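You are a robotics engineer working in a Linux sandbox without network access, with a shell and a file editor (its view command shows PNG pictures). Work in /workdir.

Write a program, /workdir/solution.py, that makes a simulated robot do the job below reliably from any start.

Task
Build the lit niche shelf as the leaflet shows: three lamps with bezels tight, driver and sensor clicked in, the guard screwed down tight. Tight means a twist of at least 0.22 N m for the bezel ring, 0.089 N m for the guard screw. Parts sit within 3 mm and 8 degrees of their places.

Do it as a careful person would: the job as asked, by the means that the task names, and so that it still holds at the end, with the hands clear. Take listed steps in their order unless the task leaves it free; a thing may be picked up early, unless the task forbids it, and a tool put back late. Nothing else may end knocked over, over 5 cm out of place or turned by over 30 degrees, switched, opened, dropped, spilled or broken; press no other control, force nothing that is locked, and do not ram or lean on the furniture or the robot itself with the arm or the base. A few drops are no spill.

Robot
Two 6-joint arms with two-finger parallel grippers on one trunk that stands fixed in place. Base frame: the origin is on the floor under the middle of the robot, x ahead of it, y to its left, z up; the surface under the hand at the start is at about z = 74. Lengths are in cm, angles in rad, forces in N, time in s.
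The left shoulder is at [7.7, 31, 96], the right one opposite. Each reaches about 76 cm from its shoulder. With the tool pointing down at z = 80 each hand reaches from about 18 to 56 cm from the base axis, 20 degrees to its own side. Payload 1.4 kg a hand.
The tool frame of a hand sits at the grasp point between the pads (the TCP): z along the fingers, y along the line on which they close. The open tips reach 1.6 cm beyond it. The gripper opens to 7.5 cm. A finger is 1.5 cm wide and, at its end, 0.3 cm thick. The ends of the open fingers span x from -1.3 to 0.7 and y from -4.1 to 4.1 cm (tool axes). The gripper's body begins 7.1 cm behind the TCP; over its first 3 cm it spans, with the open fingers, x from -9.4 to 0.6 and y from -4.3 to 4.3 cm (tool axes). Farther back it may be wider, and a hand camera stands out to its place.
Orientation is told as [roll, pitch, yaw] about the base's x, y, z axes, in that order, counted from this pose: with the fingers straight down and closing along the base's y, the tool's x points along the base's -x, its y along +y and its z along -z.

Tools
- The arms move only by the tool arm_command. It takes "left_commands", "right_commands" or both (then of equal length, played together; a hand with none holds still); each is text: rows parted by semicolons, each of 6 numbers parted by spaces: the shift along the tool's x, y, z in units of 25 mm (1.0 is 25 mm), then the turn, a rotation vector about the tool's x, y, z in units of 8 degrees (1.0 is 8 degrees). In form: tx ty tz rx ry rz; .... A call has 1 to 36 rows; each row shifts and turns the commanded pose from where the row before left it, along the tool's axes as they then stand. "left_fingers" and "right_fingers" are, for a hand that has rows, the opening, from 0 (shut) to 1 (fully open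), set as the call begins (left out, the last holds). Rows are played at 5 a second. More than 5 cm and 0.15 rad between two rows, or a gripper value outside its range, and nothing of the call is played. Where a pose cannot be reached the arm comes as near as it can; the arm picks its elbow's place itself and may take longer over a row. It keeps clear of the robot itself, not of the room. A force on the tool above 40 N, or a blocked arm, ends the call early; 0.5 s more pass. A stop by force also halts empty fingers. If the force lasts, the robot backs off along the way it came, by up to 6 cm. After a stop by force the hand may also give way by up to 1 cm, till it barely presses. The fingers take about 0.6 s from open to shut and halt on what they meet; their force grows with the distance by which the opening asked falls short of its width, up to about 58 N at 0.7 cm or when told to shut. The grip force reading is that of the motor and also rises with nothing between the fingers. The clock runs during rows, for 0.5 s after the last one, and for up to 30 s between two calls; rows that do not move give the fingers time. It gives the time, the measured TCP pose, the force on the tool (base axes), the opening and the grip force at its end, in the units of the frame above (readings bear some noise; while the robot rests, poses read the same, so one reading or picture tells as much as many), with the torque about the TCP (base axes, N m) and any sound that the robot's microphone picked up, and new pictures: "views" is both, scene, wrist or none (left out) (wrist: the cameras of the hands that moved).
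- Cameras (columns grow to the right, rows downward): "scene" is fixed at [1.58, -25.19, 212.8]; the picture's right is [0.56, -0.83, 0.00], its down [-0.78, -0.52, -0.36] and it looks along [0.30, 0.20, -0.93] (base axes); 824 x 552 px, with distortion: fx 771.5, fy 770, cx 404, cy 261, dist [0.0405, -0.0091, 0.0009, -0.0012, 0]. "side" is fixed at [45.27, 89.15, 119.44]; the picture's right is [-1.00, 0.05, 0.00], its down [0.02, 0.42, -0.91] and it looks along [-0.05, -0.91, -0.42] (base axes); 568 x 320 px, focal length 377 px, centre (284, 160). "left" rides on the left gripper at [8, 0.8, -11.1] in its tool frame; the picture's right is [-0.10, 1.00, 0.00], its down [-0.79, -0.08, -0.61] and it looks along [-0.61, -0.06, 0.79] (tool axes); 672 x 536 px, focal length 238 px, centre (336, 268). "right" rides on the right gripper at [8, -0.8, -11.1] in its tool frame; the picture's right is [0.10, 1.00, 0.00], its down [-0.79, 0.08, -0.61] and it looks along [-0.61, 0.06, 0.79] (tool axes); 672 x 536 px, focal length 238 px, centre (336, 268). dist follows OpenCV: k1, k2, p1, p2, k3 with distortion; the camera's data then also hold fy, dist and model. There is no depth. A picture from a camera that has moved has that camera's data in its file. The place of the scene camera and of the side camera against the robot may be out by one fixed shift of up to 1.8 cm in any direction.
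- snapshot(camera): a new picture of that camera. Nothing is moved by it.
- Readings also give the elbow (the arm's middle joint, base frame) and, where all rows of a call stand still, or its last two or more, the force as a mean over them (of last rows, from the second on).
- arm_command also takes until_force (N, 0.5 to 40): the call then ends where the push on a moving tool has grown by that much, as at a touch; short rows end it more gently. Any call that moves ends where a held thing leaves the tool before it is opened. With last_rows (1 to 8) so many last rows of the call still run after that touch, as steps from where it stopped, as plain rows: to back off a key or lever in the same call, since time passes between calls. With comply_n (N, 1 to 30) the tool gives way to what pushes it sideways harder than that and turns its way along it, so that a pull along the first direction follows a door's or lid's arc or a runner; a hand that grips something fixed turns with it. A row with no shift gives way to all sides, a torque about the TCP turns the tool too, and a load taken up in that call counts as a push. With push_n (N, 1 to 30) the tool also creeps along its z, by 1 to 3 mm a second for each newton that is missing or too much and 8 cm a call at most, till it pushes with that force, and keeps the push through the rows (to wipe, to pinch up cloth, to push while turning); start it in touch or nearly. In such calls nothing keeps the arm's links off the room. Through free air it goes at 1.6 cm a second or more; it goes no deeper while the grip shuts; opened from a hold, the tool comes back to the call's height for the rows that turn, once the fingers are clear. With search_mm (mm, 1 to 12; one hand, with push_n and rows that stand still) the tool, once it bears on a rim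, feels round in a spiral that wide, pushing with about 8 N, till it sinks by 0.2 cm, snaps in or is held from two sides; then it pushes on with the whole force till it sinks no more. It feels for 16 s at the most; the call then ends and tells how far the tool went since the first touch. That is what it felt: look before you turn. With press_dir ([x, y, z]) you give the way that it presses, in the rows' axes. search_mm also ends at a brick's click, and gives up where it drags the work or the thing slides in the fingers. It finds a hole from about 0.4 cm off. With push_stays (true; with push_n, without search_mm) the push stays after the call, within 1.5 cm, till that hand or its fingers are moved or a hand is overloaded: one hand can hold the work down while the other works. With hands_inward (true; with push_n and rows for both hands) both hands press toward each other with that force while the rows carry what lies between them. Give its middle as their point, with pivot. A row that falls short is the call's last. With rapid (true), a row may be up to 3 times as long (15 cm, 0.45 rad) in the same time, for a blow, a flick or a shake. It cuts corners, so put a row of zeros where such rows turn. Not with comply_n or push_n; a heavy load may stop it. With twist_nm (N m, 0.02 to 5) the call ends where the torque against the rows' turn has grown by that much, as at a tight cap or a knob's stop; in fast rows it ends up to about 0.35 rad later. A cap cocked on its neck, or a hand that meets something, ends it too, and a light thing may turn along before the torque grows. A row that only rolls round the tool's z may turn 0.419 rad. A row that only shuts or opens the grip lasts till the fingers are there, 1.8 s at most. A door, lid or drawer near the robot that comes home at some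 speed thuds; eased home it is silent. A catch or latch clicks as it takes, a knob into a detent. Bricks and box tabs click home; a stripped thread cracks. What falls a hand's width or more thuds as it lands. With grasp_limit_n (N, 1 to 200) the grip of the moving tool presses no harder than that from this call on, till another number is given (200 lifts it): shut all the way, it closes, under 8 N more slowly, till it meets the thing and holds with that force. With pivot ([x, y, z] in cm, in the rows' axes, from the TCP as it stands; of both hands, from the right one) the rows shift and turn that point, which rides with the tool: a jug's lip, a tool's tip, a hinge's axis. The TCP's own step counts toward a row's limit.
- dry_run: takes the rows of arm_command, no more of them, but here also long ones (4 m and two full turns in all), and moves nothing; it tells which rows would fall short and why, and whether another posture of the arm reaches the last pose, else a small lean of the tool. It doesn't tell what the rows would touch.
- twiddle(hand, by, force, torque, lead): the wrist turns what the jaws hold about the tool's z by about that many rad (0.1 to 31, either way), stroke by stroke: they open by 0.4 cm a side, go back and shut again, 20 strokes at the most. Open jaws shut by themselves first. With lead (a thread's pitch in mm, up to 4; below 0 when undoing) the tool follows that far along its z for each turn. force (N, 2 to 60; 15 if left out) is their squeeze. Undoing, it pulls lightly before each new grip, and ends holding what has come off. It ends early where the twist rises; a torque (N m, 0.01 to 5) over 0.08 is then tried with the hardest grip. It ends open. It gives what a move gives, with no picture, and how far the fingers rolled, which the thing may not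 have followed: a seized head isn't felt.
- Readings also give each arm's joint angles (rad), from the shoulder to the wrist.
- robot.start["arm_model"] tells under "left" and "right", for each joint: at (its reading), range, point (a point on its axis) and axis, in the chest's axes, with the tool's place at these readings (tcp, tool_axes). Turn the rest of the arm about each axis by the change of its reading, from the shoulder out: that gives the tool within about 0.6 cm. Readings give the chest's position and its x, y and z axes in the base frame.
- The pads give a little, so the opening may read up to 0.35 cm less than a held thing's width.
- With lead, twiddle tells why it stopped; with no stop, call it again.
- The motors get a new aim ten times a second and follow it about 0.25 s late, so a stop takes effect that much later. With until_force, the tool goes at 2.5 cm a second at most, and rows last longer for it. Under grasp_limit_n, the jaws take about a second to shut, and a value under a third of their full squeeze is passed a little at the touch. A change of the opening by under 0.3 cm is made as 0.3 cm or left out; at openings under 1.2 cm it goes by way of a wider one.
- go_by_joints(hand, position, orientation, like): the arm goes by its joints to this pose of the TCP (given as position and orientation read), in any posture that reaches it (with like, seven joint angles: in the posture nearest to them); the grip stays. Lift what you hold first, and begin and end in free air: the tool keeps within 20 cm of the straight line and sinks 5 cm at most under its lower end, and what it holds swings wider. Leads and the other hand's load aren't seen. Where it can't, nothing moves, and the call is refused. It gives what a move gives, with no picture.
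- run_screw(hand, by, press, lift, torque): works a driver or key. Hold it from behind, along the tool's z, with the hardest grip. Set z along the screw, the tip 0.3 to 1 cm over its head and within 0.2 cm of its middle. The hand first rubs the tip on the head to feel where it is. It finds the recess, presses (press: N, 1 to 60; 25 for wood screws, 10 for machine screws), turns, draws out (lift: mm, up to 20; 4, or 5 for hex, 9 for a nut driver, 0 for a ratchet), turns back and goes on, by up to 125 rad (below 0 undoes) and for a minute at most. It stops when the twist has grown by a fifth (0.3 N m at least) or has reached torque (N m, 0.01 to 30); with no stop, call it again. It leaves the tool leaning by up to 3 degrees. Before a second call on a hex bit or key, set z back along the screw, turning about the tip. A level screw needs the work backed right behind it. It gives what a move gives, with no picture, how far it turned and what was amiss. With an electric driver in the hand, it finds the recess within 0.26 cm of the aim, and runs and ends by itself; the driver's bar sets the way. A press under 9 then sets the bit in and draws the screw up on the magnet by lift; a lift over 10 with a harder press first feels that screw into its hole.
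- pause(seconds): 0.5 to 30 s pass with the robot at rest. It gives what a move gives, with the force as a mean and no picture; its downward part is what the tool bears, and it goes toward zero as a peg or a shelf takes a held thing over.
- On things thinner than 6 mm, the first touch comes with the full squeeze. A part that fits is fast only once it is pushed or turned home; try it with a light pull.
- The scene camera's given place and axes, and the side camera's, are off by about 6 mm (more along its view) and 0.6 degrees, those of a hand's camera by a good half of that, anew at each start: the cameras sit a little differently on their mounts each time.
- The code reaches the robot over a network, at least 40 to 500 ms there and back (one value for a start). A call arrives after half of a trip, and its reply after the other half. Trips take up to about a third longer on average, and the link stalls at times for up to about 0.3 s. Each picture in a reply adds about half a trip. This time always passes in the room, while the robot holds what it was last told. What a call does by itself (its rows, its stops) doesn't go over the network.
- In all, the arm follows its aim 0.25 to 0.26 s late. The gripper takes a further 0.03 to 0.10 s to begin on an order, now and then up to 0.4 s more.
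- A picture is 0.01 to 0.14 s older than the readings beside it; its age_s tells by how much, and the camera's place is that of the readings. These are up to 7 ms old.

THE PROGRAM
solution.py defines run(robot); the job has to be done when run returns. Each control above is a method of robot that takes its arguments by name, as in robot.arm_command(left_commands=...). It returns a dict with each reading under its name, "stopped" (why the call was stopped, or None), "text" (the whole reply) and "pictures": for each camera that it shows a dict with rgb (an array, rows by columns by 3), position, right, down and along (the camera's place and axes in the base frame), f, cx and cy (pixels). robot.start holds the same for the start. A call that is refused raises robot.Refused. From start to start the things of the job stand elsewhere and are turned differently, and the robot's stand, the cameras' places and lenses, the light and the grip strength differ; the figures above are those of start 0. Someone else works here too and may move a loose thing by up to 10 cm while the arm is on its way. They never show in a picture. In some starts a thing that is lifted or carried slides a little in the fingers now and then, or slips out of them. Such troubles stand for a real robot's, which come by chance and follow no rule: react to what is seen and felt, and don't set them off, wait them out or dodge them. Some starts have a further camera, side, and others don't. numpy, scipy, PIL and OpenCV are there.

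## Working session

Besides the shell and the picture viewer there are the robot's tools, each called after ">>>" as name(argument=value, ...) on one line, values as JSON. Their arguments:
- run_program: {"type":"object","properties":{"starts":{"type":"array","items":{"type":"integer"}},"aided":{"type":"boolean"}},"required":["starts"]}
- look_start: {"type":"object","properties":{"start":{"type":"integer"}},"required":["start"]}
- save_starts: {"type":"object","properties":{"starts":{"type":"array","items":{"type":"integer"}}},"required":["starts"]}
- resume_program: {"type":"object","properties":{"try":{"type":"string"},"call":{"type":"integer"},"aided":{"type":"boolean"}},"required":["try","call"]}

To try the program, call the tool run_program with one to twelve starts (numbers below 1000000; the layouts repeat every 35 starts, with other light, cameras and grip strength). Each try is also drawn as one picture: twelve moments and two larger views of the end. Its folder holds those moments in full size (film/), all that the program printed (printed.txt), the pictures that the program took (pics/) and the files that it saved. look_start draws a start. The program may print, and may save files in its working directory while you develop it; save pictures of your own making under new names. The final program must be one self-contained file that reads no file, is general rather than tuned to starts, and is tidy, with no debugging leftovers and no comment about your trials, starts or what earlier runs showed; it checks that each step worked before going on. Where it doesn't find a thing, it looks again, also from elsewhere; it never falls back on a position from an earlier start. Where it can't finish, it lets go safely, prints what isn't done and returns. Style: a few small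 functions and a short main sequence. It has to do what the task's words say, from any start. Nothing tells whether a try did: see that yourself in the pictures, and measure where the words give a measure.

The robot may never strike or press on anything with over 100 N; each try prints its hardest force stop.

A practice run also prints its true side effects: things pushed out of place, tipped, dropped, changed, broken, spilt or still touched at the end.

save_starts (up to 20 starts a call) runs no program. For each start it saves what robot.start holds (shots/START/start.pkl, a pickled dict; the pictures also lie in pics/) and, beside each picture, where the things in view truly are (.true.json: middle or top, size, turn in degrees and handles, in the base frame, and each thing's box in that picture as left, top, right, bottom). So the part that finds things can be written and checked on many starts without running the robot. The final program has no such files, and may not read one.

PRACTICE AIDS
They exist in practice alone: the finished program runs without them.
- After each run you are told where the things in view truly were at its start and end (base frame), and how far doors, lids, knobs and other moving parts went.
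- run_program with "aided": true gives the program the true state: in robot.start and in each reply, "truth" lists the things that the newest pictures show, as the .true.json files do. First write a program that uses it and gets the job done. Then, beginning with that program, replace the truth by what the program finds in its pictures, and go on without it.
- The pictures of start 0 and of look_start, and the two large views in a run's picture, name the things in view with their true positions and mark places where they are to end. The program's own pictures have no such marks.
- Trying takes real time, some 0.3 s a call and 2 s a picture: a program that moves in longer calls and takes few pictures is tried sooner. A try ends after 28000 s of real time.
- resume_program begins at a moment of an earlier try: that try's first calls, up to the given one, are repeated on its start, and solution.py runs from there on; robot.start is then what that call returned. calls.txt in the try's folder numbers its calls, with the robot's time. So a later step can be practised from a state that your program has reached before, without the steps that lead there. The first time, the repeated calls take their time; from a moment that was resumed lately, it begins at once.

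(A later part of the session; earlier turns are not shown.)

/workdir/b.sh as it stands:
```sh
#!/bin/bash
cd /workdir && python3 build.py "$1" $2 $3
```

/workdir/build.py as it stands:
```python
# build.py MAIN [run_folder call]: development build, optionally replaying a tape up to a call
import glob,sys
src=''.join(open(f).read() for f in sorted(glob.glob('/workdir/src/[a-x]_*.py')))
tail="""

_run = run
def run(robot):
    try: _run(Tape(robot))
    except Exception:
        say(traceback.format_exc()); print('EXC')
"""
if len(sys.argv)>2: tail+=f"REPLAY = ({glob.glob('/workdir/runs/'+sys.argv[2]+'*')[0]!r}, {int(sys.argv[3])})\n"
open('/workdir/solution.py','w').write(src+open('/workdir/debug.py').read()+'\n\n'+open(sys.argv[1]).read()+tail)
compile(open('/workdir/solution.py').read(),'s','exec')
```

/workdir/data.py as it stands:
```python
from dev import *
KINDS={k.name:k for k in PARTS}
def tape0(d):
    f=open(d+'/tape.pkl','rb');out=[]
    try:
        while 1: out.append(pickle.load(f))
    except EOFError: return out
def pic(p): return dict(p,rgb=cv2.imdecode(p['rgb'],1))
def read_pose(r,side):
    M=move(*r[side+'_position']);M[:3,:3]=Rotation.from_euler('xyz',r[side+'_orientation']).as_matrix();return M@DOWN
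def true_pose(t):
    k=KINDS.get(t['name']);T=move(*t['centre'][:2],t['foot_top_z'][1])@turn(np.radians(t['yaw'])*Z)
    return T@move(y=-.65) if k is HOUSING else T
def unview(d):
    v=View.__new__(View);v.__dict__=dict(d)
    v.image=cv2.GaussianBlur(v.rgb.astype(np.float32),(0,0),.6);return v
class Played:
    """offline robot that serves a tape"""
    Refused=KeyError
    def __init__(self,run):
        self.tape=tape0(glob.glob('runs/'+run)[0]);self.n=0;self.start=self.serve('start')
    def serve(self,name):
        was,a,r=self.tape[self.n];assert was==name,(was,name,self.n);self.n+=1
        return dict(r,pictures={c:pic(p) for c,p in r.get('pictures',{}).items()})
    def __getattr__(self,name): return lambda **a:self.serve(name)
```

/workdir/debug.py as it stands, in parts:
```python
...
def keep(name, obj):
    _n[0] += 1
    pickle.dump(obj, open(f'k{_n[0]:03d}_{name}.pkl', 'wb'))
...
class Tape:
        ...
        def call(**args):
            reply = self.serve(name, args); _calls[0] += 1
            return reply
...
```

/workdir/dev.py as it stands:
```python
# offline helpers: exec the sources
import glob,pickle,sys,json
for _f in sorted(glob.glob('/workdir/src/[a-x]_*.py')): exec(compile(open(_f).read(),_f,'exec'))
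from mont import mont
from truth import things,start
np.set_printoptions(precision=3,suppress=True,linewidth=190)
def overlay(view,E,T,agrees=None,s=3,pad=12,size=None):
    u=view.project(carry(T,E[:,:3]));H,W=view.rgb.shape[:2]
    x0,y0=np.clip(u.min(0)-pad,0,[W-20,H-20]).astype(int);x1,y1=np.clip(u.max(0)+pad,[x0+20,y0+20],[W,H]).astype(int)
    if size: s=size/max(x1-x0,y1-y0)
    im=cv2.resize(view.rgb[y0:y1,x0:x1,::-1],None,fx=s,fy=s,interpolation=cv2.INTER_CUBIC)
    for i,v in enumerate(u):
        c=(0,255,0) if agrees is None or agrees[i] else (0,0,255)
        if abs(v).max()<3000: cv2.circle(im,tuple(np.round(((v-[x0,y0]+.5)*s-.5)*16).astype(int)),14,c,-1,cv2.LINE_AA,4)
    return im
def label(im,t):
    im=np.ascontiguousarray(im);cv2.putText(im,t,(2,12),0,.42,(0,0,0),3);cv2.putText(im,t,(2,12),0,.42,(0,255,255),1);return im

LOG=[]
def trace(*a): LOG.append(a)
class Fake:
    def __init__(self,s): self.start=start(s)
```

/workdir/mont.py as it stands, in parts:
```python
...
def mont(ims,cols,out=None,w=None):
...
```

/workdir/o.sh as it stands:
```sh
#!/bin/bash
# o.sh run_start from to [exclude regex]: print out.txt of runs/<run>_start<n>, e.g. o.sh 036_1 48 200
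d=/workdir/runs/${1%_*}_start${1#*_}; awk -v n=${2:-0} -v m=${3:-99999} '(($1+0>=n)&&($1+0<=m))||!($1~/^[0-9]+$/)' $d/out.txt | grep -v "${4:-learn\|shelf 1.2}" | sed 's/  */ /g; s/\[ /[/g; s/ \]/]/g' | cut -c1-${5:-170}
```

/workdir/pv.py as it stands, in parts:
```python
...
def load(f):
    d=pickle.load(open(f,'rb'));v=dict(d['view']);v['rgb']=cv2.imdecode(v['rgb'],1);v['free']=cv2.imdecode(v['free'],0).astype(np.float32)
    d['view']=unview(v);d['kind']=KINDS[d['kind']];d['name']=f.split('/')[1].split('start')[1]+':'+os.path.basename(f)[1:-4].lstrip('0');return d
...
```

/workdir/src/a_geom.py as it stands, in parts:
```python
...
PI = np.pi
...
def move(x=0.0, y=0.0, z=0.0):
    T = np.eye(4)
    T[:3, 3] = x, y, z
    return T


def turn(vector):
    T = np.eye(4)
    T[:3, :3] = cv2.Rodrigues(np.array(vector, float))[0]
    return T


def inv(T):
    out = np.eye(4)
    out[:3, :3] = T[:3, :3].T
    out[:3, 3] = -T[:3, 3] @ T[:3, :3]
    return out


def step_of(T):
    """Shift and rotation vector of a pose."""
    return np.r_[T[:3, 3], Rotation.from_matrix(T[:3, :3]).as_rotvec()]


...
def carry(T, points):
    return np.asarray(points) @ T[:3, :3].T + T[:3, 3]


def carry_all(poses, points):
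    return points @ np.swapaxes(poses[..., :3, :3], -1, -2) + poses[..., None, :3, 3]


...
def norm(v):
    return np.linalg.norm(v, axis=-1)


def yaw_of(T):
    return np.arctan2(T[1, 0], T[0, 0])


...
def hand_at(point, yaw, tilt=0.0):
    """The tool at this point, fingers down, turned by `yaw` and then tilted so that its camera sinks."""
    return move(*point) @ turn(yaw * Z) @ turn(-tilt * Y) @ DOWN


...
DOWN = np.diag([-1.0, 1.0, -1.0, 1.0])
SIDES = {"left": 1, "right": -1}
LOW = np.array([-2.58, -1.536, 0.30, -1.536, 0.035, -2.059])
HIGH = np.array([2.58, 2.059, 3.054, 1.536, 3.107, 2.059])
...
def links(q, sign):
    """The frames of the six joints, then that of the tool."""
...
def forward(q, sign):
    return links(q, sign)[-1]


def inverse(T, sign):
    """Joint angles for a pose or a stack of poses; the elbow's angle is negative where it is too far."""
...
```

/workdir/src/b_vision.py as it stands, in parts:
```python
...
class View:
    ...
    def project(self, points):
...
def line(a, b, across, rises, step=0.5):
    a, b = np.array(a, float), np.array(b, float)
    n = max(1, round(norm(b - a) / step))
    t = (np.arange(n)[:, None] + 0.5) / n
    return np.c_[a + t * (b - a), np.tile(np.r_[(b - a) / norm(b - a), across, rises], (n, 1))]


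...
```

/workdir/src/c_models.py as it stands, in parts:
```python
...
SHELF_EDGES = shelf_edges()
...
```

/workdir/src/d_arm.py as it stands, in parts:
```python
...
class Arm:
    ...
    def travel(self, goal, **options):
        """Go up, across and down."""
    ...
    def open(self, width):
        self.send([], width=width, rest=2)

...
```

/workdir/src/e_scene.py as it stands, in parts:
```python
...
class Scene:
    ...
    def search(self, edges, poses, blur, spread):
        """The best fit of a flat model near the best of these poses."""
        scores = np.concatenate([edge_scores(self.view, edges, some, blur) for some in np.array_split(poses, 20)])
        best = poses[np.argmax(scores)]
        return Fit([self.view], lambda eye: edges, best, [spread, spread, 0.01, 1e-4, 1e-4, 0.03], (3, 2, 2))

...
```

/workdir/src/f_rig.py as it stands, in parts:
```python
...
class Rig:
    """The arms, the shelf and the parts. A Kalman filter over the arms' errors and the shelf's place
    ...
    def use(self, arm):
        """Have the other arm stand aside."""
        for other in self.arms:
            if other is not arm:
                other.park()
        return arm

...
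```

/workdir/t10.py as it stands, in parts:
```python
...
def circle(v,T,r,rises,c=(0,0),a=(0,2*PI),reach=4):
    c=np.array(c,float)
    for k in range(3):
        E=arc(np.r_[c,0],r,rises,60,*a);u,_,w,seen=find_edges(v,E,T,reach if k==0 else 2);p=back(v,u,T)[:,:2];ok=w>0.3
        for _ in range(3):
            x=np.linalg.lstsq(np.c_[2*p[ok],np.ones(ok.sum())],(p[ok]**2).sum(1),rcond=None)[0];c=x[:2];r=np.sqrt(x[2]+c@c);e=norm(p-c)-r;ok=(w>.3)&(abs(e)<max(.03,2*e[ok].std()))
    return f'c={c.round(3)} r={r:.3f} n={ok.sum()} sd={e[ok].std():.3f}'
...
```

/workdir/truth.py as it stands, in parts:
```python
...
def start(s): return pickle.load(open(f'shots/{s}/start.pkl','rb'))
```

```bash
cd /workdir && ./o.sh 036_1 247 280; ./o.sh 036_9 232 258 | tail -12; ./o.sh 036_9 373 430
```

```text
 247 track bezel ring 0.93 [-0.08 0.09 -0.16] tilt 0.0
 247 check bezel ring [0.1 0.51 0.] -1.6405737947917487 [-0.21 0.31 0.]
 247 ## bezel ring 0 OK 59
 247 ===== fasten 0 at 692
 254 rehearse [0.13 -0.49 0.92 -0.35 -0.07 -0.35]
 256 stroke 0 3.3799999999999972 5.65 12.2 [-1.28 1.02 -0.74] [-0.02, 0.02, -0.01]
 257 end 5.65 11.9 [-1.55 -0.52 -1.87] [-0.02, -0.13, 0.05]
 259 stroke 1 3.3799999999999972 5.65 12.6 [-1.38 0.65 -0.99] [0.04, 0.06, 0.0]
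 260 end 5.65 12.1 [-1.34 0.09 -2.11] [-0.1, -0.1, 0.09]
 262 stroke 2 3.3799999999999972 5.65 12.3 [-1.12 0.77 -0.27] [0.0, 0.02, -0.01]
 263 end 5.65 12.5 [-0.8 0.4 -1.88] [-0.06, -0.23, 0.08]
 265 stroke 3 3.3799999999999972 5.65 13.3 [-1. 1.29 -1.06] [0.06, -0.06, 0.01]
 266 end 5.65 12.5 [-1.11 -0.51 -2.27] [-0.08, -0.26, 0.11]
 268 stroke 4 3.3799999999999972 5.65 13.0 [-0.63 2.29 -0.98] [-0.01, -0.04, 0.02]
 269 end 5.65 13.1 [-1.18 -0.29 -2.11] [-0.04, -0.2, 0.07]
 271 stroke 5 3.3799999999999972 5.65 12.4 [-0.89 2.19 -1.17] [-0.01, -0.02, -0.06]
 272 end 4.41 3.1 [-5.63 -11.21 -5.7] [0.1, -0.02, 0.05]
 274 stroke 6 3.3799999999999972 5.65 12.6 [1.52 1.5 -0.26] [0.02, 0.0, -0.02]
 275 ! 828.9 left ['stopped in row 27 (left hand): the held thing left the tool; the commanded pose is now the measured one']
 275 tight 3.327150717393556 [0.04, -0.06, -0.02]
 279 track bezel ring 0.99 [-0.03 -0.08 -0.13] tilt 0.0
 279 check bezel ring [0.12 -0.04 0.] -1.2661896624327085 [-0.17 -0.35 -0.]
 279 ## fasten 0 OK 142
 279 ===== touch sensor 0 at 834
 245 end 5.65 14.4 [0.04 -0.48 -5.74] [0.01, -0.11, 0.06]
 247 stroke 4 3.3799999999999972 5.6 13.0 [-0.83 1.33 -7.] [-0.07, -0.01, -0.01]
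 248 end 5.58 13.2 [-0.94 -0.06 -8.01] [-0.05, -0.11, 0.04]
 250 stroke 5 3.3799999999999972 5.65 15.9 [-0.49 1.09 -7.8] [0.03, 0.04, 0.04]
 251 end 5.67 10.7 [3.29 6.16 -13.72] [-0.03, -0.12, 0.24]
 253 stroke 6 3.3799999999999972 5.6 14.5 [-0.12 2.2 -7.48] [0.0, 0.01, 0.01]
 254 ! 761.8 left ['stopped in row 12 (left hand): the held thing left the tool; the commanded pose is now the measured one']
 254 tight 1.3065563588045568 [0.02, -0.11, 0.07]
 258 track bezel ring 0.82 [0.01 -0. -0.06] tilt 0.0
 258 check bezel ring [-0.1 0.05 0.] -0.5524338911605753 [-0.25 0.26 0.]
 258 ## fasten 0 OK 142
 258 ===== touch sensor 0 at 768
 373 track driver guard 0.94 [0.04 0.09 -0.03] tilt 0.0
 373 check driver guard [0.4 0.67 0.] -0.26301674466239433 [0.05 0.27 -0.4]
 373 ## driver guard 0 OK 68
 373 ===== guard screw 0 at 1082
 378 examine guard screw left [76.75 19.01 73.84] 0.29 [0.43 -0.38 0.48] tilt 79.0
 380 examine guard screw left [41.44 32.66 74.75] 0.36 [-2.55 -2.15 0.48] tilt 79.0
 382 examine guard screw left [46.5 45.55 74.75] 0.21 [2.54 0.5 0.48] tilt 79.0
 386 examine guard screw right [68.09 -20.23 73.84] 0.59 [1.04 -0.2 0.48] tilt 79.0
 386 plan guard screw [68.49 -20.43 74.45] tilt 79.0 right direct 7.5 best 7.5 take 2.9 hand tilt 49.0 None
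 388 track guard screw 0.57 [-0.06 0.2 0.] tilt 79.0
 389 rehearse [0.48 1.45 3.88 0.1 -0.34 0.15]
 390 rehearse [0.23 -0.67 0.67 0.01 -0.11 0.29]
 391 track guard screw 0.5 [0. 0. 0.] tilt 79.0
 392 lowered [0.77 -1.09 3.55 0.01 -0.51 0.29]
 394 shut 0.78 47.6
 398 rehearse [0.38 -0.23 -0.52 0.12 -0.04 -0.15]
 400 off seat [-0.14 -0.09 2.39] [-0.39 -0.11 -0.18]
 402 off seat [-0.52 -0.16 2.47] [0.09 -0.9 0.2]
 406 ## guard screw 0 OK 96
 406 ===== fasten 0 at 1178
 412 rehearse [0.45 -0.94 2.6 -0.38 -0.1 -0.38]
 413 rehearse [0.09 0.22 -0.29 -0.23 -0.25 -0.15]
 416 stroke 0 2.73 0.78 43.4 [0.36 -0.85 0.79] [-0.01, 0.02, -0.02]
 417 end 0.78 43.6 [0.68 0.4 2.19] [0.04, 0.1, 0.08]
 419 stroke 1 2.73 0.78 41.5 [3.12 -1.23 0.86] [0.1, 0.0, -0.03]
 420 end 0.78 41.6 [-1.78 -0.19 1.59] [0.01, 0.04, 0.12]
 422 stroke 2 2.73 0.78 41.7 [1.01 -0.58 0.68] [0.07, 0.01, 0.0]
 423 ! 1246.2 left ['stopped in row 4 (left hand): the torque grew by the amount asked; the commanded pose is now the measured one']
 423 tight 0.28036949913214976 [-0.02, -0.07, -0.06]
 427 ## fasten 0 OK 73
```

```bash
cd /workdir && python3 pv.py '036_start9' 'screw' 5 300 45 x; ls runs/036_start9/*screw*
```

```text
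runs/036_start9/p0378_examine_screw.pkl
runs/036_start9/p0380_examine_screw.pkl
runs/036_start9/p0382_examine_screw.pkl
runs/036_start9/p0386_examine_screw.pkl
runs/036_start9/p0388_high_screw.pkl
runs/036_start9/p0391_hover_screw.pkl
runs/036_start9/p0397_sight_screw.pkl
runs/036_start9/p0399_sight_screw.pkl
runs/036_start9/p0402_sight_screw.pkl
runs/036_start9/p0406_check_screw.pkl
runs/036_start9/p0427_check_screw.pkl
```

View /workdir/v/a.png

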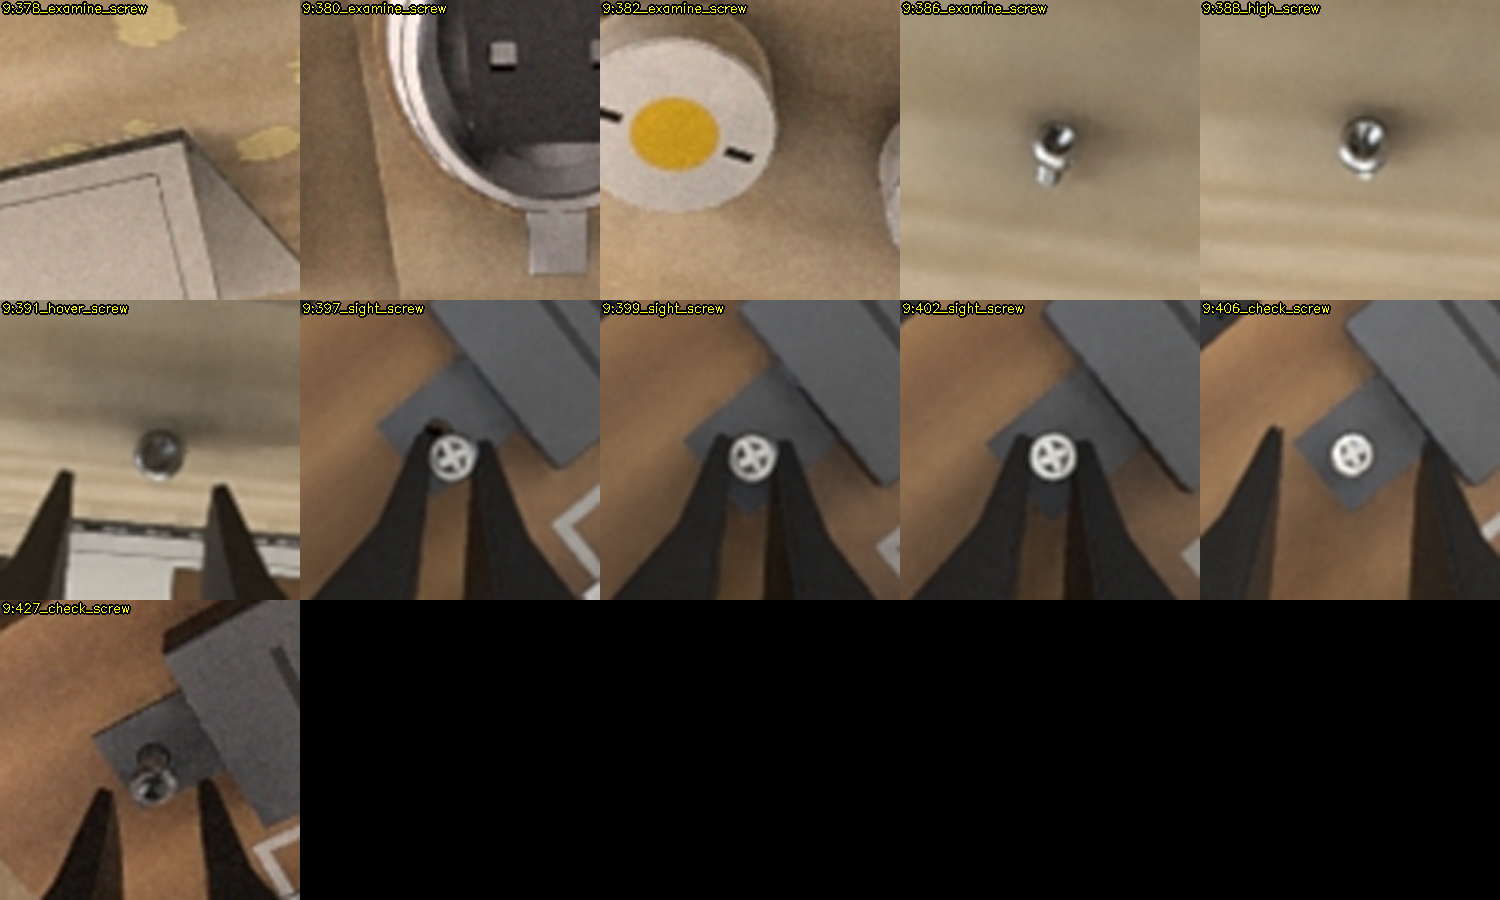

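```bash
cd /workdir && cat > t39.py <<'E'
from data import *
for d in sorted(glob.glob('runs/036*')):
    T=tape0(d);n=0
    for i,(w,a,r) in enumerate(T):
        if 'meet the robot' in r.get('text','') and n<2:
            n+=1;side='left' if 'left_commands' in a else 'right';P=read_pose(r,side);q=inverse(P,SIDES[side]);F=links(q,SIDES[side])
            print(d[-7:],i,side,'tcp',P[:3,3].round(1),'yaw',np.degrees(yaw_of(P@DOWN)).round(),'z',P[:3,2].round(2),'q',q.round(2),'wrist',F[5][:3,3].round(1),'cam',carry(P,[8,0,-11]).round(1),'body',carry(P,[-9.4,0,-7]).round(1))
            if n==1: print([l for l in r['text'].split('\n') if 'meet' in l])
E
python3 t39.py; ./o.sh 036_0 266 306 | grep -v rehearse
```

```text
_start0 306 right tcp [ 26.3 -36.2  79.1] yaw 180.0 z [ 0.38  0.87 -0.32] q [-1.07  1.04  2.14  1.03  0.73  1.04] wrist [ 17.1 -50.6  81.2] cam [ 27.4 -45.8  88.7] body [ 17.5 -42.2  74.3]
["right hand out of reach, approached as far as the arm can: row 2 (row 2: the arm would meet the robot's body; short by 0.7 cm and 0.0 rad)"]
_start0 307 right tcp [ 26.3 -36.2  79.1] yaw 180.0 z [ 0.38  0.87 -0.32] q [-1.07  1.04  2.14  1.03  0.73  1.04] wrist [ 17.1 -50.6  81.2] cam [ 27.4 -45.8  88.7] body [ 17.5 -42.2  74.3]
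_start1 368 right tcp [ 22.2 -23.7  82.9] yaw 17.0 z [ 0.01  0.06 -1.  ] q [ 0.32 -0.04  2.51  0.65  1.52  0.02] wrist [ 26.1 -23.4  99.6] cam [ 14.4 -26.7  93.6] body [ 31.  -21.3  90.2]
["right hand out of reach, approached as far as the arm can: row 8 (row 8: the arm would meet the robot's body; short by 0.6 cm and 0.0 rad)"]
_start1 370 right tcp [ 22.2 -23.7  82.9] yaw 17.0 z [ 0.01  0.06 -1.  ] q [ 0.32 -0.04  2.5   0.65  1.52  0.02] wrist [ 26.1 -23.3  99.6] cam [ 14.4 -26.7  93.7] body [ 31.  -21.3  90.2]
_start3 33 left tcp [23.3 -3.6 78.4] yaw -124.0 z [-0.18 -0.39 -0.9 ] q [ 1.04  0.5   2.04  0.34  1.21 -1.07] wrist [24.  -0.5 95.3] cam [29.4  6.6 85. ] body [19.8 -7.9 88.7]
["left hand out of reach, approached as far as the arm can: row 7 (row 7: the arm would meet the robot's body; short by 0.3 cm and 0.0 rad)"]
_start3 37 left tcp [ 20.4 -12.5  82.9] yaw -93.0 z [ 0.02 -0.43 -0.9 ] q [ 1.23  0.57  1.72  0.42  1.45 -0.36] wrist [19.8 -9.4 99.8] cam [20.6 -0.6 89.4] body [ 19.8 -18.   93.2]
_start9 278 right tcp [28.6 20.6 80.1] yaw 177.0 z [ 0.36 -0.01 -0.93] q [ 1.33  1.24  0.7   1.12  1.93 -1.78] wrist [18.6 21.  94.1] cam [32.2 20.4 93.2] body [17.4 21.1 83.3]
["right hand out of reach, approached as far as the arm can: row 14 (row 14: the arm would meet the robot's body; short by 0.4 cm and 0.0 rad)"]
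 266 track bezel ring 0.95 [-0. 0.04 -0.14] tilt 0.0
 266 check bezel ring [-0.17 -0.17 0.] -1.3978523434548151 [0.27 -0.61 0.]
 266 ## fasten 0 OK 128
 266 ===== touch sensor 0 at 772
 271 examine touch sensor right [49.89 -48.82 75.1] 0.91 [0.33 1.14 -0.04] tilt 173.0
 271 plan touch sensor [50.12 -47.59 73.97] tilt 173.0 right direct inf best 35.4 take 3.5 hand tilt 49.0 [50.25 -14.5 75.2]
 273 track touch sensor 0.74 [0.13 0.39 0.17] tilt 180.0
 276 track touch sensor 0.8 [0.09 -0.49 -0.21] tilt 180.0
 277 lowered [7.09 -3.33 15.2 0.31 -1.31 0.03]
 277 TROUBLE the fingers met something beside the touch sensor
 285 examine touch sensor right [50.34 -47.68 75.03] 0.88 [-0.12 -0.02 0.03] tilt 173.0
 285 plan touch sensor [50.13 -47.61 73.96] tilt 173.0 right direct inf best 30.6 take 5.4 hand tilt 36.0 [50.25 -14.5 75.2]
 287 track touch sensor 0.7 [0.03 0.38 0.21] tilt 175.0
 290 track touch sensor 0.61 [0.14 -0.33 -0.17] tilt 180.0
 291 lowered [-0.39 0.13 -0.28 -0.02 -0.14 -0.05]
 293 shut 2.07 27.1
 296 load True 0.47 14 [1.25 -0.3 7.46 -0.23 -18.03 0.02]
 296 TROUBLE the touch sensor has moved in the fingers
 302 load True 0.78 21 [4.56 0.3 -1.56 0.17 -25.22 -0.01]
 306 ! 875.4 right ["right hand out of reach, approached as far as the arm can: row 2 (row 2: the arm would meet the robot's body; short by 0.7 cm and 0.0 rad)", 'heard: 
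 306 ## touch sensor 0 FAILED the right arm was stopped: None
 306 ===== plug-in driver 0 at 875
 File "solution.py", line 1693, in run
 try: _run(Tape(robot))
 ~~~~^^^^^^^^^^^^^
 File "solution.py", line 1688, in run
 def run(robot): job(robot, PARTS, 1, 2)
 ~~~^^^^^^^^^^^^^^^^^^^^
 File "solution.py", line 1687, in job
 rig.use(None)
 ~~~~~~~^^^^^^
 File "solution.py", line 991, in use
 other.park()
 ~~~~~~~~~~^^
 File "solution.py", line 718, in park
 self.travel(raised(goal, -1))
 ~~~~~~~~~~~^^^^^^^^^^^^^^^^^^
 File "solution.py", line 665, in travel
 self.send([self.aim_at(T) for T in path + [goal]], **options)
 ~~~~~~~~~^^^^^^^^^^^^^^^^^^^^^^^^^^^^^^^^^^^^^^^^^^^^^^^^^^^^
 File "solution.py", line 627, in send
 self.run_rows(rows + [np.zeros(6)] * rest, width, **options)
 ~~~~~~~~~~~~~^^^^^^^^^^^^^^^^^^^^^^^^^^^^^^^^^^^^^^^^^^^^^^^
 File "solution.py", line 640, in run_rows
 raise Stopped(f"the {self.side} arm was stopped: {self.reply['stopped']}")
<run_path>.Stopped: the right arm was stopped: None
```

```bash
cd /workdir && cat > x14.py <<'E'
def run(robot):
    rig=Rig(robot);rig.use(None);log=[]
    arm=rig.arms[1];arm.travel(hand_at([42,-20,86],0));a0=arm.aim.copy()
    rng=np.random.default_rng(int(abs(robot.start['right_position'][1])*1000))
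    while len(log)<500:
        t=rng.uniform(0,.92);b=rng.uniform(0,2*PI)
        T=move(rng.uniform(12,36),rng.uniform(-55,30),rng.uniform(75,88))@turn(t*np.array([np.cos(b),np.sin(b),0]))@turn(rng.uniform(-PI,PI)*Z)@DOWN
        q=inverse(T,-1)
        if (q<LOW+.03).any() or (q>HIGH-.03).any(): continue
        Q=np.linspace(a0,q,31);P=[forward(x,-1) for x in Q]
        rows=";".join(" ".join(f"{v:.5f}" for v in step_of(inv(a)@b)/np.repeat([2.5,np.radians(8)],3)) for a,b in zip(P,P[1:]))
        try: r=robot.dry_run(right_commands=rows);log.append((Q,r['text']))
        except Exception as e: log.append((Q,'EXC '+str(e)))
    keep('log',log)
E
./b.sh x14.py
```

```text
(no output)
```

>>> run_program(starts=[0,1,3])

```text
start 0: the program ran to its end; ended at 148 s after 503 calls; force stops 0; side effects: none; picture: runs/037_start0/film.png
truly, at the start (base frame, cm): niche shelf middle [49.8, -0.9, 75.4], turned -8.0 degrees; lamp housing middle [37.5, 40.0, 76.2], turned -90.0 degrees; light module middle [47.8, 38.8, 76.2], turned 115.0 degrees; diffuser middle [61.2, 41.1, 75.3], turned -63.0 degrees; lamp housing middle [37.5, 31.0, 76.2], turned -90.0 degrees; light module middle [48.3, 15.4, 75.2], turned 24.0 degrees; diffuser middle [59.3, 31.1, 75.5], turned 105.0 degrees; lamp housing middle [37.5, 22.0, 76.2], turned -90.0 degrees; light module middle [47.2, 22.0, 76.2], turned -90.0 degrees; diffuser middle [60.9, 17.5, 75.1], turned -72.0 degrees; driver guard middle [51.6, -27.6, 75.5], turned -93.0 degrees; bezel ring middle [37.7, -22.4, 76.0], turned 82.0 degrees; bezel ring middle [36.3, -30.0, 76.0], turned -93.0 degrees; bezel ring middle [32.5, -43.3, 75.7], turned -165.0 degrees; plug-in driver middle [44.6, -25.2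, 76.6], turned -93.0 degrees; touch sensor middle [50.3, -47.8, 75.1], turned 146.0 degrees
truly, at the end (base frame, cm): niche shelf middle [49.8, -0.9, 75.4], turned -8.0 degrees; lamp housing middle [37.5, 40.0, 76.2], turned -90.0 degrees; light module middle [47.8, 38.8, 76.2], turned 115.0 degrees; diffuser middle [61.2, 41.1, 75.3], turned -63.0 degrees; lamp housing middle [37.5, 31.0, 76.2], turned -90.0 degrees; light module middle [48.3, 15.4, 75.2], turned 24.0 degrees; diffuser middle [59.3, 31.1, 75.5], turned 105.0 degrees; lamp housing middle [37.5, 22.0, 76.2], turned -90.0 degrees; light module middle [47.2, 22.0, 76.2], turned -90.0 degrees; diffuser middle [60.9, 17.5, 75.1], turned -72.0 degrees; driver guard middle [51.6, -27.6, 75.5], turned -93.0 degrees; bezel ring middle [37.7, -22.4, 76.0], turned 82.0 degrees; bezel ring middle [36.3, -30.0, 76.0], turned -93.0 degrees; bezel ring middle [32.5, -43.3, 75.7], turned -165.0 degrees; plug-in driver middle [44.6, -25.2, 76.6], turned -93.0 degrees; touch sensor middle [50.3, -47.8, 75.1], turned 146.0 degrees

start 1: the program ran to its end; ended at 196 s after 503 calls; force stops 0; side effects: none; picture: runs/037_start1/film.png
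truly, at the start (base frame, cm): niche shelf middle [36.1, 4.7, 75.4], turned -86.0 degrees; lamp housing middle [21.6, 46.4, 76.3], turned -97.0 degrees; light module middle [37.2, 45.0, 76.2], turned -90.0 degrees; diffuser middle [51.9, 46.2, 75.2], turned -177.0 degrees; lamp housing middle [42.6, 26.8, 76.2], turned 95.0 degrees; light module middle [53.2, 36.5, 75.2], turned -42.0 degrees; diffuser middle [45.2, 36.0, 75.5], turned -90.0 degrees; lamp housing middle [27.5, 27.0, 76.2], turned -90.0 degrees; light module middle [34.8, 26.6, 76.1], turned -15.0 degrees; diffuser middle [62.3, 27.9, 74.6], turned 95.0 degrees; driver guard middle [41.1, -22.8, 75.5], turned -90.0 degrees; bezel ring middle [26.0, -17.0, 76.0], turned -90.0 degrees; bezel ring middle [50.6, -10.4, 75.6], turned 85.0 degrees; bezel ring middle [21.5, -39.2, 75.7], turned 128.0 degrees; plug-in driver middle [34.0, -20.8, 76.6], turned -90.0 degrees; touch sensor middle [24.3, -25.0, 76.0], turned -169.0 degrees
truly, at the end (base frame, cm): niche shelf middle [36.1, 4.7, 75.4], turned -86.0 degrees; lamp housing middle [21.6, 46.4, 76.3], turned -97.0 degrees; light module middle [37.2, 45.0, 76.2], turned -90.0 degrees; diffuser middle [51.9, 46.2, 75.2], turned -177.0 degrees; lamp housing middle [42.6, 26.8, 76.2], turned 95.0 degrees; light module middle [53.2, 36.5, 75.2], turned -42.0 degrees; diffuser middle [45.2, 36.0, 75.5], turned -90.0 degrees; lamp housing middle [27.5, 27.0, 76.2], turned -90.0 degrees; light module middle [34.8, 26.6, 76.1], turned -15.0 degrees; diffuser middle [62.3, 27.9, 74.6], turned 95.0 degrees; driver guard middle [41.1, -22.8, 75.5], turned -90.0 degrees; bezel ring middle [26.0, -17.0, 76.0], turned -90.0 degrees; bezel ring middle [50.6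, -10.4, 75.6], turned 85.0 degrees; bezel ring middle [21.5, -39.2, 75.7], turned 128.0 degrees; plug-in driver middle [34.0, -20.8, 76.6], turned -90.0 degrees; touch sensor middle [24.3, -25.0, 76.0], turned -169.0 degrees

start 3: the program ran to its end; ended at 162 s after 503 calls; force stops 0; side effects: none; picture: runs/037_start3/film.png
truly, at the start (base frame, cm): niche shelf middle [43.4, 1.5, 75.4], turned -2.0 degrees; lamp housing middle [20.3, 42.2, 75.8], turned 110.0 degrees; light module middle [37.4, 39.0, 76.2], turned 83.0 degrees; diffuser middle [50.1, 39.1, 75.5], turned 66.0 degrees; lamp housing middle [27.5, 31.0, 76.2], turned -90.0 degrees; light module middle [37.2, 31.0, 76.2], turned -90.0 degrees; diffuser middle [45.2, 31.0, 75.5], turned -90.0 degrees; lamp housing middle [27.5, 22.0, 76.2], turned -90.0 degrees; light module middle [37.2, 18.0, 75.9], turned -12.0 degrees; diffuser middle [58.3, 19.6, 74.6], turned 152.0 degrees; driver guard middle [41.1, -27.8, 75.5], turned -90.0 degrees; bezel ring middle [26.8, -15.7, 75.6], turned 66.0 degrees; bezel ring middle [26.0, -31.0, 76.0], turned -90.0 degrees; bezel ring middle [22.3, -41.0, 76.0], turned -104.0 degrees; plug-in driver middle [34.0, -25.8, 76.6], turned -90.0 degrees; touch sensor middle [49.6, -44.6, 75.1], turned 135.0 degrees
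truly, at the end (base frame, cm): niche shelf middle [43.4, 1.5, 75.4], turned -2.0 degrees; lamp housing middle [20.3, 42.2, 75.8], turned 110.0 degrees; light module middle [37.4, 39.0, 76.2], turned 83.0 degrees; diffuser middle [50.1, 39.1, 75.5], turned 66.0 degrees; lamp housing middle [27.5, 31.0, 76.2], turned -90.0 degrees; light module middle [37.2, 31.0, 76.2], turned -90.0 degrees; diffuser middle [45.2, 31.0, 75.5], turned -90.0 degrees; lamp housing middle [27.5, 22.0, 76.2], turned -90.0 degrees; light module middle [37.2, 18.0, 75.9], turned -12.0 degrees; diffuser middle [58.3, 19.6, 74.6], turned 152.0 degrees; driver guard middle [41.1, -27.8, 75.5], turned -90.0 degrees; bezel ring middle [26.8, -15.7, 75.6], turned 66.0 degrees; bezel ring middle [26.0, -31.0, 76.0], turned -90.0 degrees; bezel ring middle [22.3, -41.0, 76.0], turned -104.0 degrees; plug-in driver middle [34.0, -25.8, 76.6], turned -90.0 degrees; touch sensor middle [49.6, -44.6, 75.1], turned 135.0 degrees
```

```bash
cd /workdir && cat > t40.py <<'E'
from data import *
import re,collections
L=[x for f in glob.glob('runs/037*/k*log.pkl') for x in pickle.load(open(f,'rb'))]
C=collections.Counter(re.sub(r'[-\d.]+','#',t)[:150] for Q,t in L)
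for k,v in C.most_common(6): print(v,k)
print([t for Q,t in L if 'meet' in t][0])
E
python3 t40.py
```

```text
932 every row is in reach
77 right hand would fall short: row #, #, # (row #: the arm would meet the robot's body; short by # cm and # rad; no clear posture reaches the last pose 
75 right hand would fall short: row #, # (row #: the arm would meet the robot's body; short by # cm and # rad; no clear posture reaches the last pose fro
67 right hand would fall short: row #, #, #, #, #, # (row #: the arm would meet the robot's body; short by # cm and # rad; no clear posture reaches the l
65 right hand would fall short: row #, #, #, # (row #: the arm would meet the robot's body; short by # cm and # rad; no clear posture reaches the last po
65 right hand would fall short: row #, #, #, #, # (row #: the arm would meet the robot's body; short by # cm and # rad; no clear posture reaches the last
right hand would fall short: row 27, 28, 29, 30 (row 27: the arm would meet the robot's body; short by 1.0 cm and 0.017 rad; no clear posture reaches the last pose from here)
```

```bash
cd /workdir && cat > t40.py <<'E'
from data import *
import re
from scipy.optimize import minimize
L=[x for f in glob.glob('runs/037*/k*log.pkl') for x in pickle.load(open(f,'rb'))]
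free=[];hit=[]
for Q,t in L:
    m=re.search(r'row (\d+): the arm would meet',t)
    if m: k=int(m[1]);hit.append(Q[k]);free.append(Q[k-1])
    elif 'every' in t: free.append(Q[-1])
free=np.array([forward(q,-1) for q in free]);H=np.array(hit);hit=np.array([forward(q,-1) for q in hit])
pickle.dump((free,hit),open('body.pkl','wb'))
print(len(free),len(hit))
pts={'cam':[8,0,-11],'body':[-9.4,0,-8],'wrist':[-4.4,0,-16.6],'w4':[-4.4,0,-24],'tcp':[0,0,0]}
import matplotlib;matplotlib.use('Agg');import matplotlib.pyplot as plt
fig,ax=plt.subplots(1,4,figsize=(14,7))
for a,(n,p) in zip(ax,pts.items()):
    for S,c in ((free,'g'),(hit,'r')):
        P=carry_all(S,np.array([p],float))[:,0];a.plot(P[:,0],P[:,1],'.'+c,ms=3)
    a.set_title(n);a.set_aspect(1);a.grid()
plt.tight_layout();plt.savefig('v/a.png',dpi=80)
E
python3 t40.py
```

```text
1500 568Traceback (most recent call last):
  File "/workdir/t40.py", line 14, in <module>
    import matplotlib;matplotlib.use('Agg');import matplotlib.pyplot as plt
    ^^^^^^^^^^^^^^^^^
ModuleNotFoundError: No module named 'matplotlib'
```

View /workdir/v/a.png

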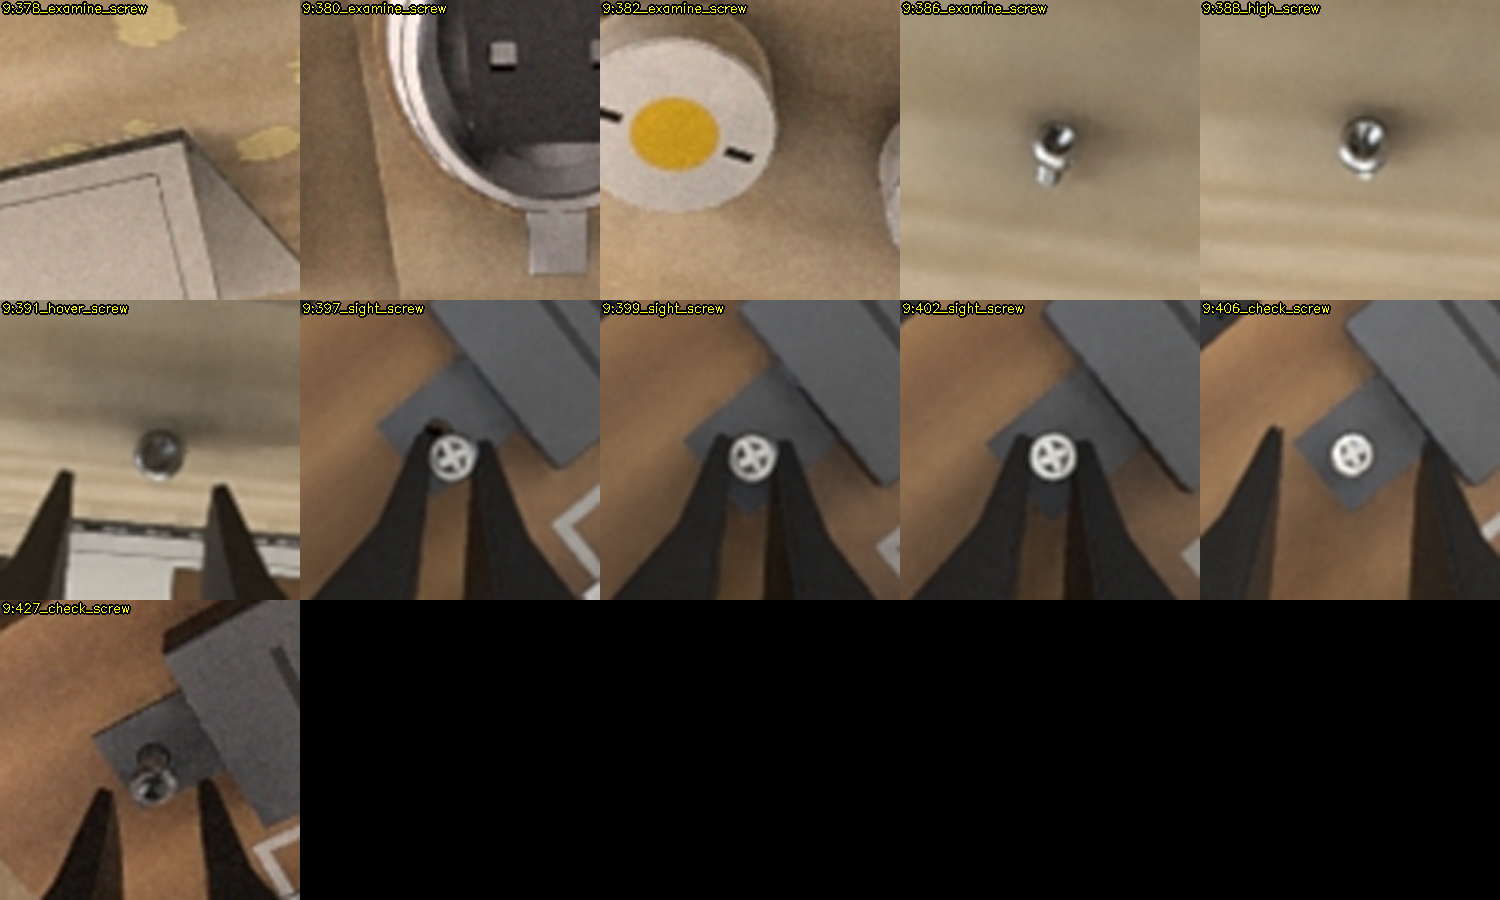

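```bash
cd /workdir && cat > t41.py <<'E'
from data import *
free,hit=pickle.load(open('body.pkl','rb'))
pts={'cam':[8,0,-11],'body':[-9.4,0,-8],'wrist':[-4.4,0,-16.6],'w4':None}
ims=[]
for n,p in pts.items():
    im=np.full((560,240,3),255,np.uint8)
    for x in range(0,40,10): cv2.line(im,(x*6,0),(x*6,560),(200,200,200))
    for y in range(-60,40,10): cv2.line(im,(0,(33-y)*6),(240,(33-y)*6),(200,200,200))
    for S,c in ((free,(0,160,0)),(hit,(0,0,255))):
        P=carry_all(S,np.array([p],float))[:,0] if p else np.array([links(inverse(T,-1),-1)[3][:3,3] for T in S])
        for x,y,z in P: cv2.circle(im,(int(x*6),int((33-y)*6)),1,c,-1)
    ims.append(label(im,n))
cv2.imwrite('v/a.png',np.hstack(ims))
E
python3 t41.py
```

```text
(no output)
```

View /workdir/v/a.png

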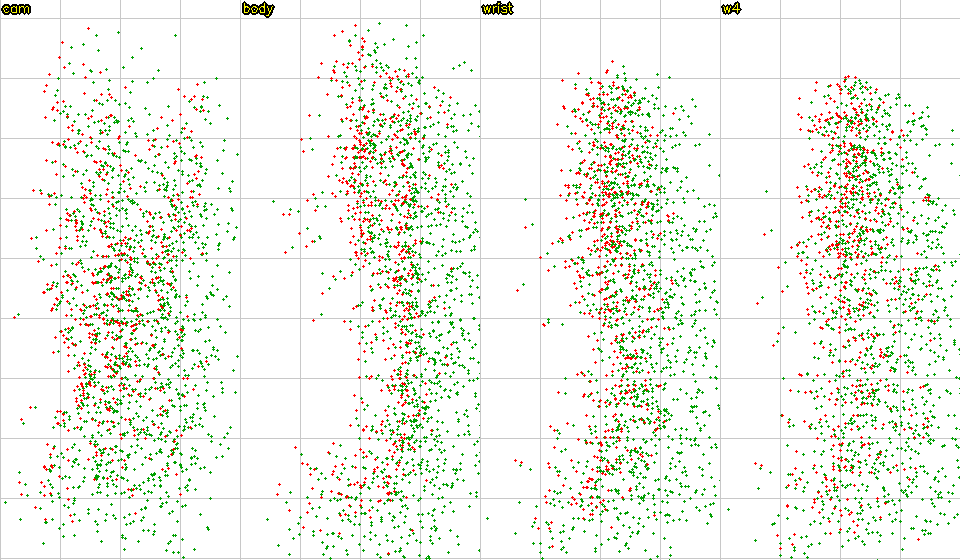

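```bash
cd /workdir && cat > t42.py <<'E'
from data import *
from scipy.optimize import minimize
free,hit=pickle.load(open('body.pkl','rb'))
S=np.r_[free,hit];y=np.r_[np.ones(len(free)),-np.ones(len(hit))]
def sd(P,c,h):
    d=abs(P-c)-h;return norm(np.maximum(d,0))+np.minimum(d.max(-1),0)
def clear(p,S):
    pts=p[:12].reshape(4,3);r=p[12:16];P=carry_all(S,pts);P[...,1]=abs(P[...,1])
    B=p[16:].reshape(-1,6)
    return np.stack([sd(P,b[:3],b[3:])-r for b in B],-1)
def loss(p):
    c=clear(p,S).reshape(len(S),-1).min(1)
    return np.logaddexp(0,-y*c/.4).sum()+.02*((p-p0)**2).sum()
p0=np.r_[8,0,-11,-8,0,-9,-4.4,0,-18,0,0,-2, 2,3,3,2, 0,0,100,14,20,30, 6,30,96,5,5,8, 0,0,70,14,45,10].astype(float)
p=minimize(loss,p0,method='L-BFGS-B',options=dict(maxiter=300,maxfun=10**5)).x
c=clear(p,S);m=c.reshape(len(S),-1).min(1);print(loss(p),p[:12].reshape(4,3),p[12:16],p[16:].reshape(-1,6),sep='\n')
print('hit',np.percentile(m[y<0],[50,90,98,100]),'free',np.percentile(m[y>0],[0,2,10]))
k=c[y<0].reshape(-1,12).argmin(1);print(np.bincount(k,minlength=12).reshape(4,3))
E
python3 t42.py
```

```text
734.8093691177062
[[  8.369  -0.487 -11.319]
 [ -4.143   0.04   -6.518]
 [ -5.041   1.431 -15.889]
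 [ -2.173   0.172  -1.745]]
[2.021 7.172 2.258 5.007]
[[ -5.397  -0.882 100.      8.603  19.118  30.   ]
 [  6.144  30.15   98.711   5.144   3.652   7.827]
 [  1.053  -1.186  72.319  15.053  43.814  12.319]]
hit [-0.338  0.54   0.953  1.493] free [-2.466 -1.17   0.006]
[[  2  24  52]
 [  0   9 252]
 [  1   0   4]
 [  0   0 224]]
```

```bash
cd /workdir && ./o.sh 036_8 64 80 'rehearse'; ./o.sh 036_8 155 200 'rehearse' ; ./o.sh 036_8 218 226 rehearse; ./o.sh 036_4 484 489 rehearse;  ./o.sh 036_1 308 316 rehearse
```

```text
 65 load False 0.8 57 [-1.39 0.18 -1.51 -0.41 -1.16 -18.37]
 65 shelf 1.2 129 0.82
 65 learn left [-0.42 0.8 -0.24 -0.03 0.12 -0.22] [-0.09 0.12 -0.08 -0.01 0.08 -0.02]
 68 load False 0.74 59 [0.09 -0.19 -0.38 0.79 0.67 -18.7]
 68 shelf 1.2 107 0.83
 68 learn left [-1.2 -1.06 0.51 0.01 0. 0.37] [-0.31 -0.37 0.24 0. 0. 0.05]
 69 off seat [0.93 1.32 5.38] [0.36 0.05 0.14]
 71 load False 0.68 52 [-0.15 -0.09 0.35 0.42 -9.68 2.63]
 71 shelf 1.2 121 0.88
 71 learn left [0.82 1.08 1.06 0.07 -0.24 -0.27] [0.25 0.35 0.53 0.05 -0.18 -0.04]
 71 off seat [0.49 2.04 5.01] [-1.16 -8.23 -2.96]
 75 load False 0.95 57 [0.19 0.62 0.06 -5.45 -2.68 32.63]
 75 shelf 1.2 111 0.86
 75 learn left [0.72 -0.83 -0.58 0.27 0.31 0.16] [0.18 -0.22 -0.43 0.17 0.2 0.03]
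 76 off seat [-0.38 -1.28 5.68] [0.35 0.07 0.1]
 78 load False 0.84 52 [0. -0.01 -0.05 -0.53 -0.97 2.97]
 78 shelf 1.2 44 0.79
 78 shelf 3 44 0.79
 78 TROUBLE the shelf is not where it was
 156 load False 0.74 31 [-0.52 -0.13 0.19 -0.12 0.79 0.08]
 165 examine diffuser left [33.54 56.95 74.54] 0.94 [-0.1 0.15 0.13] tilt 0.0
 165 plan diffuser [33.44 57.1 75.27] tilt 0.0 left direct 0.0 best 0.0 take 0.0 hand tilt 0.0 None
 167 track diffuser 0.95 [0.04 -0.04 -0.02] tilt 0.0
 170 track diffuser 0.88 [0.01 0.06 -0.18] tilt 0.0
 171 lowered [-0.79 0.18 0.2 0.08 0.29 -0.17]
 173 shut 4.75 30.8
 176 load False 0.96 43 [-0.78 -0.06 -0.15 0.02 -2.54 -0.]
 176 shelf 1.2 159 0.82
 176 learn left [-0.59 0.93 -0.15 0.02 0.02 0.15] [-0.17 0.19 -0.06 0.02 0.02 0.01]
 178 load False 0.95 42 [0.17 0.2 -0.33 -0.27 0.02 -0.01]
 178 shelf 1.2 157 0.84
 178 learn left [-0.29 -0.19 0.23 -0.05 0.07 0.06] [-0.09 -0.06 0.12 -0.04 0.05 0.01]
 179 off seat [0.77 -0.5 -1.06] [0.3 0. 0.35]
 180 load False 1.0 43 [0.35 0.01 -0.5 -0.14 0.4 -0.01]
 180 shelf 1.2 145 0.83
 180 learn left [-0.17 0.33 0.16 0.07 0.03 -0.06] [-0.05 0.11 0.07 0.05 0.02 -0.01]
 180 off seat [0.41 -0.11 -0.51] [-0.17 0.13 0.29]
 184 shelf 1.2 161 0.54
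 184 shelf 3 163 0.55
 184 TROUBLE the shelf is not where it was
 192 examine diffuser left [29.79 9.83 78.54] 0.72 [-0.93 0.95 1.88] tilt 28.0
 192 plan diffuser [28.8 11.06 80.95] tilt 28.0 left direct 0.8 best 0.8 take 0.6 hand tilt 22.0 None
 194 track diffuser 0.7 [0.37 1.12 -0.23] tilt 23.0
 196 track diffuser 0.44 [0.04 0.08 -0.39] tilt 23.0
 196 TROUBLE the diffuser is not where it was
 199 ## diffuser 0 FAILED the diffuser is not where it was
 199 ===== bezel ring 0 at 506
 218 load False 0.91 63 [0.04 -0.01 -0.06 0.08 0.3 -0.]
 218 shelf 1.2 154 0.77
 218 learn right [1.27 0.35 -0.33 0.12 0. -0.04] [0.3 0.11 -0.15 0.07 -0. -0.]
 219 off seat [0.74 0.37 -1.24] [0.19 0.15 0.14]
 220 load False 0.81 56 [-0.18 -0.05 0.18 0.07 -0.23 -0.]
 220 shelf 1.2 144 0.77
 220 learn right [-0. 0.34 -0.05 -0.02 -0.02 -0.03] [-0.01 0.09 -0.01 -0.01 -0.01 -0.01]
 220 off seat [0.45 0.2 -1.22] [0.02 -0.06 0.11]
 224 shelf 1.2 196 0.53
 224 shelf 3 194 0.53
 224 TROUBLE the shelf is not where it was
 484 off seat [2.94 -0.72 12.23] [0.03 0.18 -0.33]
 486 load False 0.88 134 [-0. 0.02 0.02 0.11 0.07 0.08]
 486 shelf 1.2 136 0.56
 486 learn right [0.85 -0.71 0.36 -0.1 0.08 0.14] [0.21 -0.21 0.15 -0.07 0.04 0.02]
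 486 off seat [1.76 1.68 11.99] [0.82 0.35 -0.41]
 488 load False 0.91 139 [0.16 -0.08 -0.23 0.1 0.14 0.02]
 488 shelf 1.2 132 0.54
 488 shelf 3 131 0.54
 488 TROUBLE the shelf is not where it was
 308 load False 0.97 30 [0.3 -0.02 -0.32 0.01 -1.15 0.]
 308 shelf 1.2 111 0.89
 308 learn right [1.02 -0.2 1.69 -0.17 -0.33 0.28] [0.17 -0.17 0.8 -0.08 -0.26 0.03]
 308 off seat [2.78 1.13 15.43] [-1.65 -0.08 0.56]
 312 load False 0.94 29 [0.21 -0. -0.34 0.02 -0. 0.]
 312 shelf 1.2 110 0.87
 312 learn right [0.73 -0.19 0.65 -0.05 -0.28 0.1] [0.17 -0.08 0.31 -0.03 -0.22 0.01]
 313 off seat [1.75 1.16 14.76] [-1.24 -0.07 0.16]
 315 load True 0.76 25 [-3.96 0.6 6.47 -0.03 -3.82 -0.01]
 315 shelf 1.2 51 0.76
 315 shelf 3 57 0.84
 315 TROUBLE the shelf is not where it was
```

```bash
cd /workdir && cat > sv.py <<'E'
# sv.py run call,call.. : whole kept pictures with shelf edges
from pv import *
ims=[]
for spec in sys.argv[1:]:
    run,calls=spec.split(':');r,s=run.split('_')
    for c in calls.split(','):
        d=load(glob.glob(f'runs/{r}_start{s}/p{int(c):04d}_*')[0]);v=d['view']
        im=v.rgb[...,::-1].copy();im[v.free==0]//=2
        for u in v.project(carry(d['shelf'],SHELF_EDGES[:,:3])):
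            if abs(u).max()<2000: cv2.circle(im,tuple(u.round().astype(int).tolist()),1,(0,255,0),-1)
        ims.append(label(cv2.resize(im[:460],None,fx=.75,fy=.75,interpolation=cv2.INTER_AREA),d['name']))
mont(ims,3,'v/a.png')
E
python3 sv.py 036_8:65,78,184,224 036_4:488 036_1:315
```

```text
Traceback (most recent call last):
  File "/workdir/sv.py", line 7, in <module>
    d=load(glob.glob(f'runs/{r}_start{s}/p{int(c):04d}_*')[0]);v=d['view']
           ~~~~~~~~~~~~~~~~~~~~~~~~~~~~~~~~~~~~~~~~~~~~~~~^^^
IndexError: list index out of range
```

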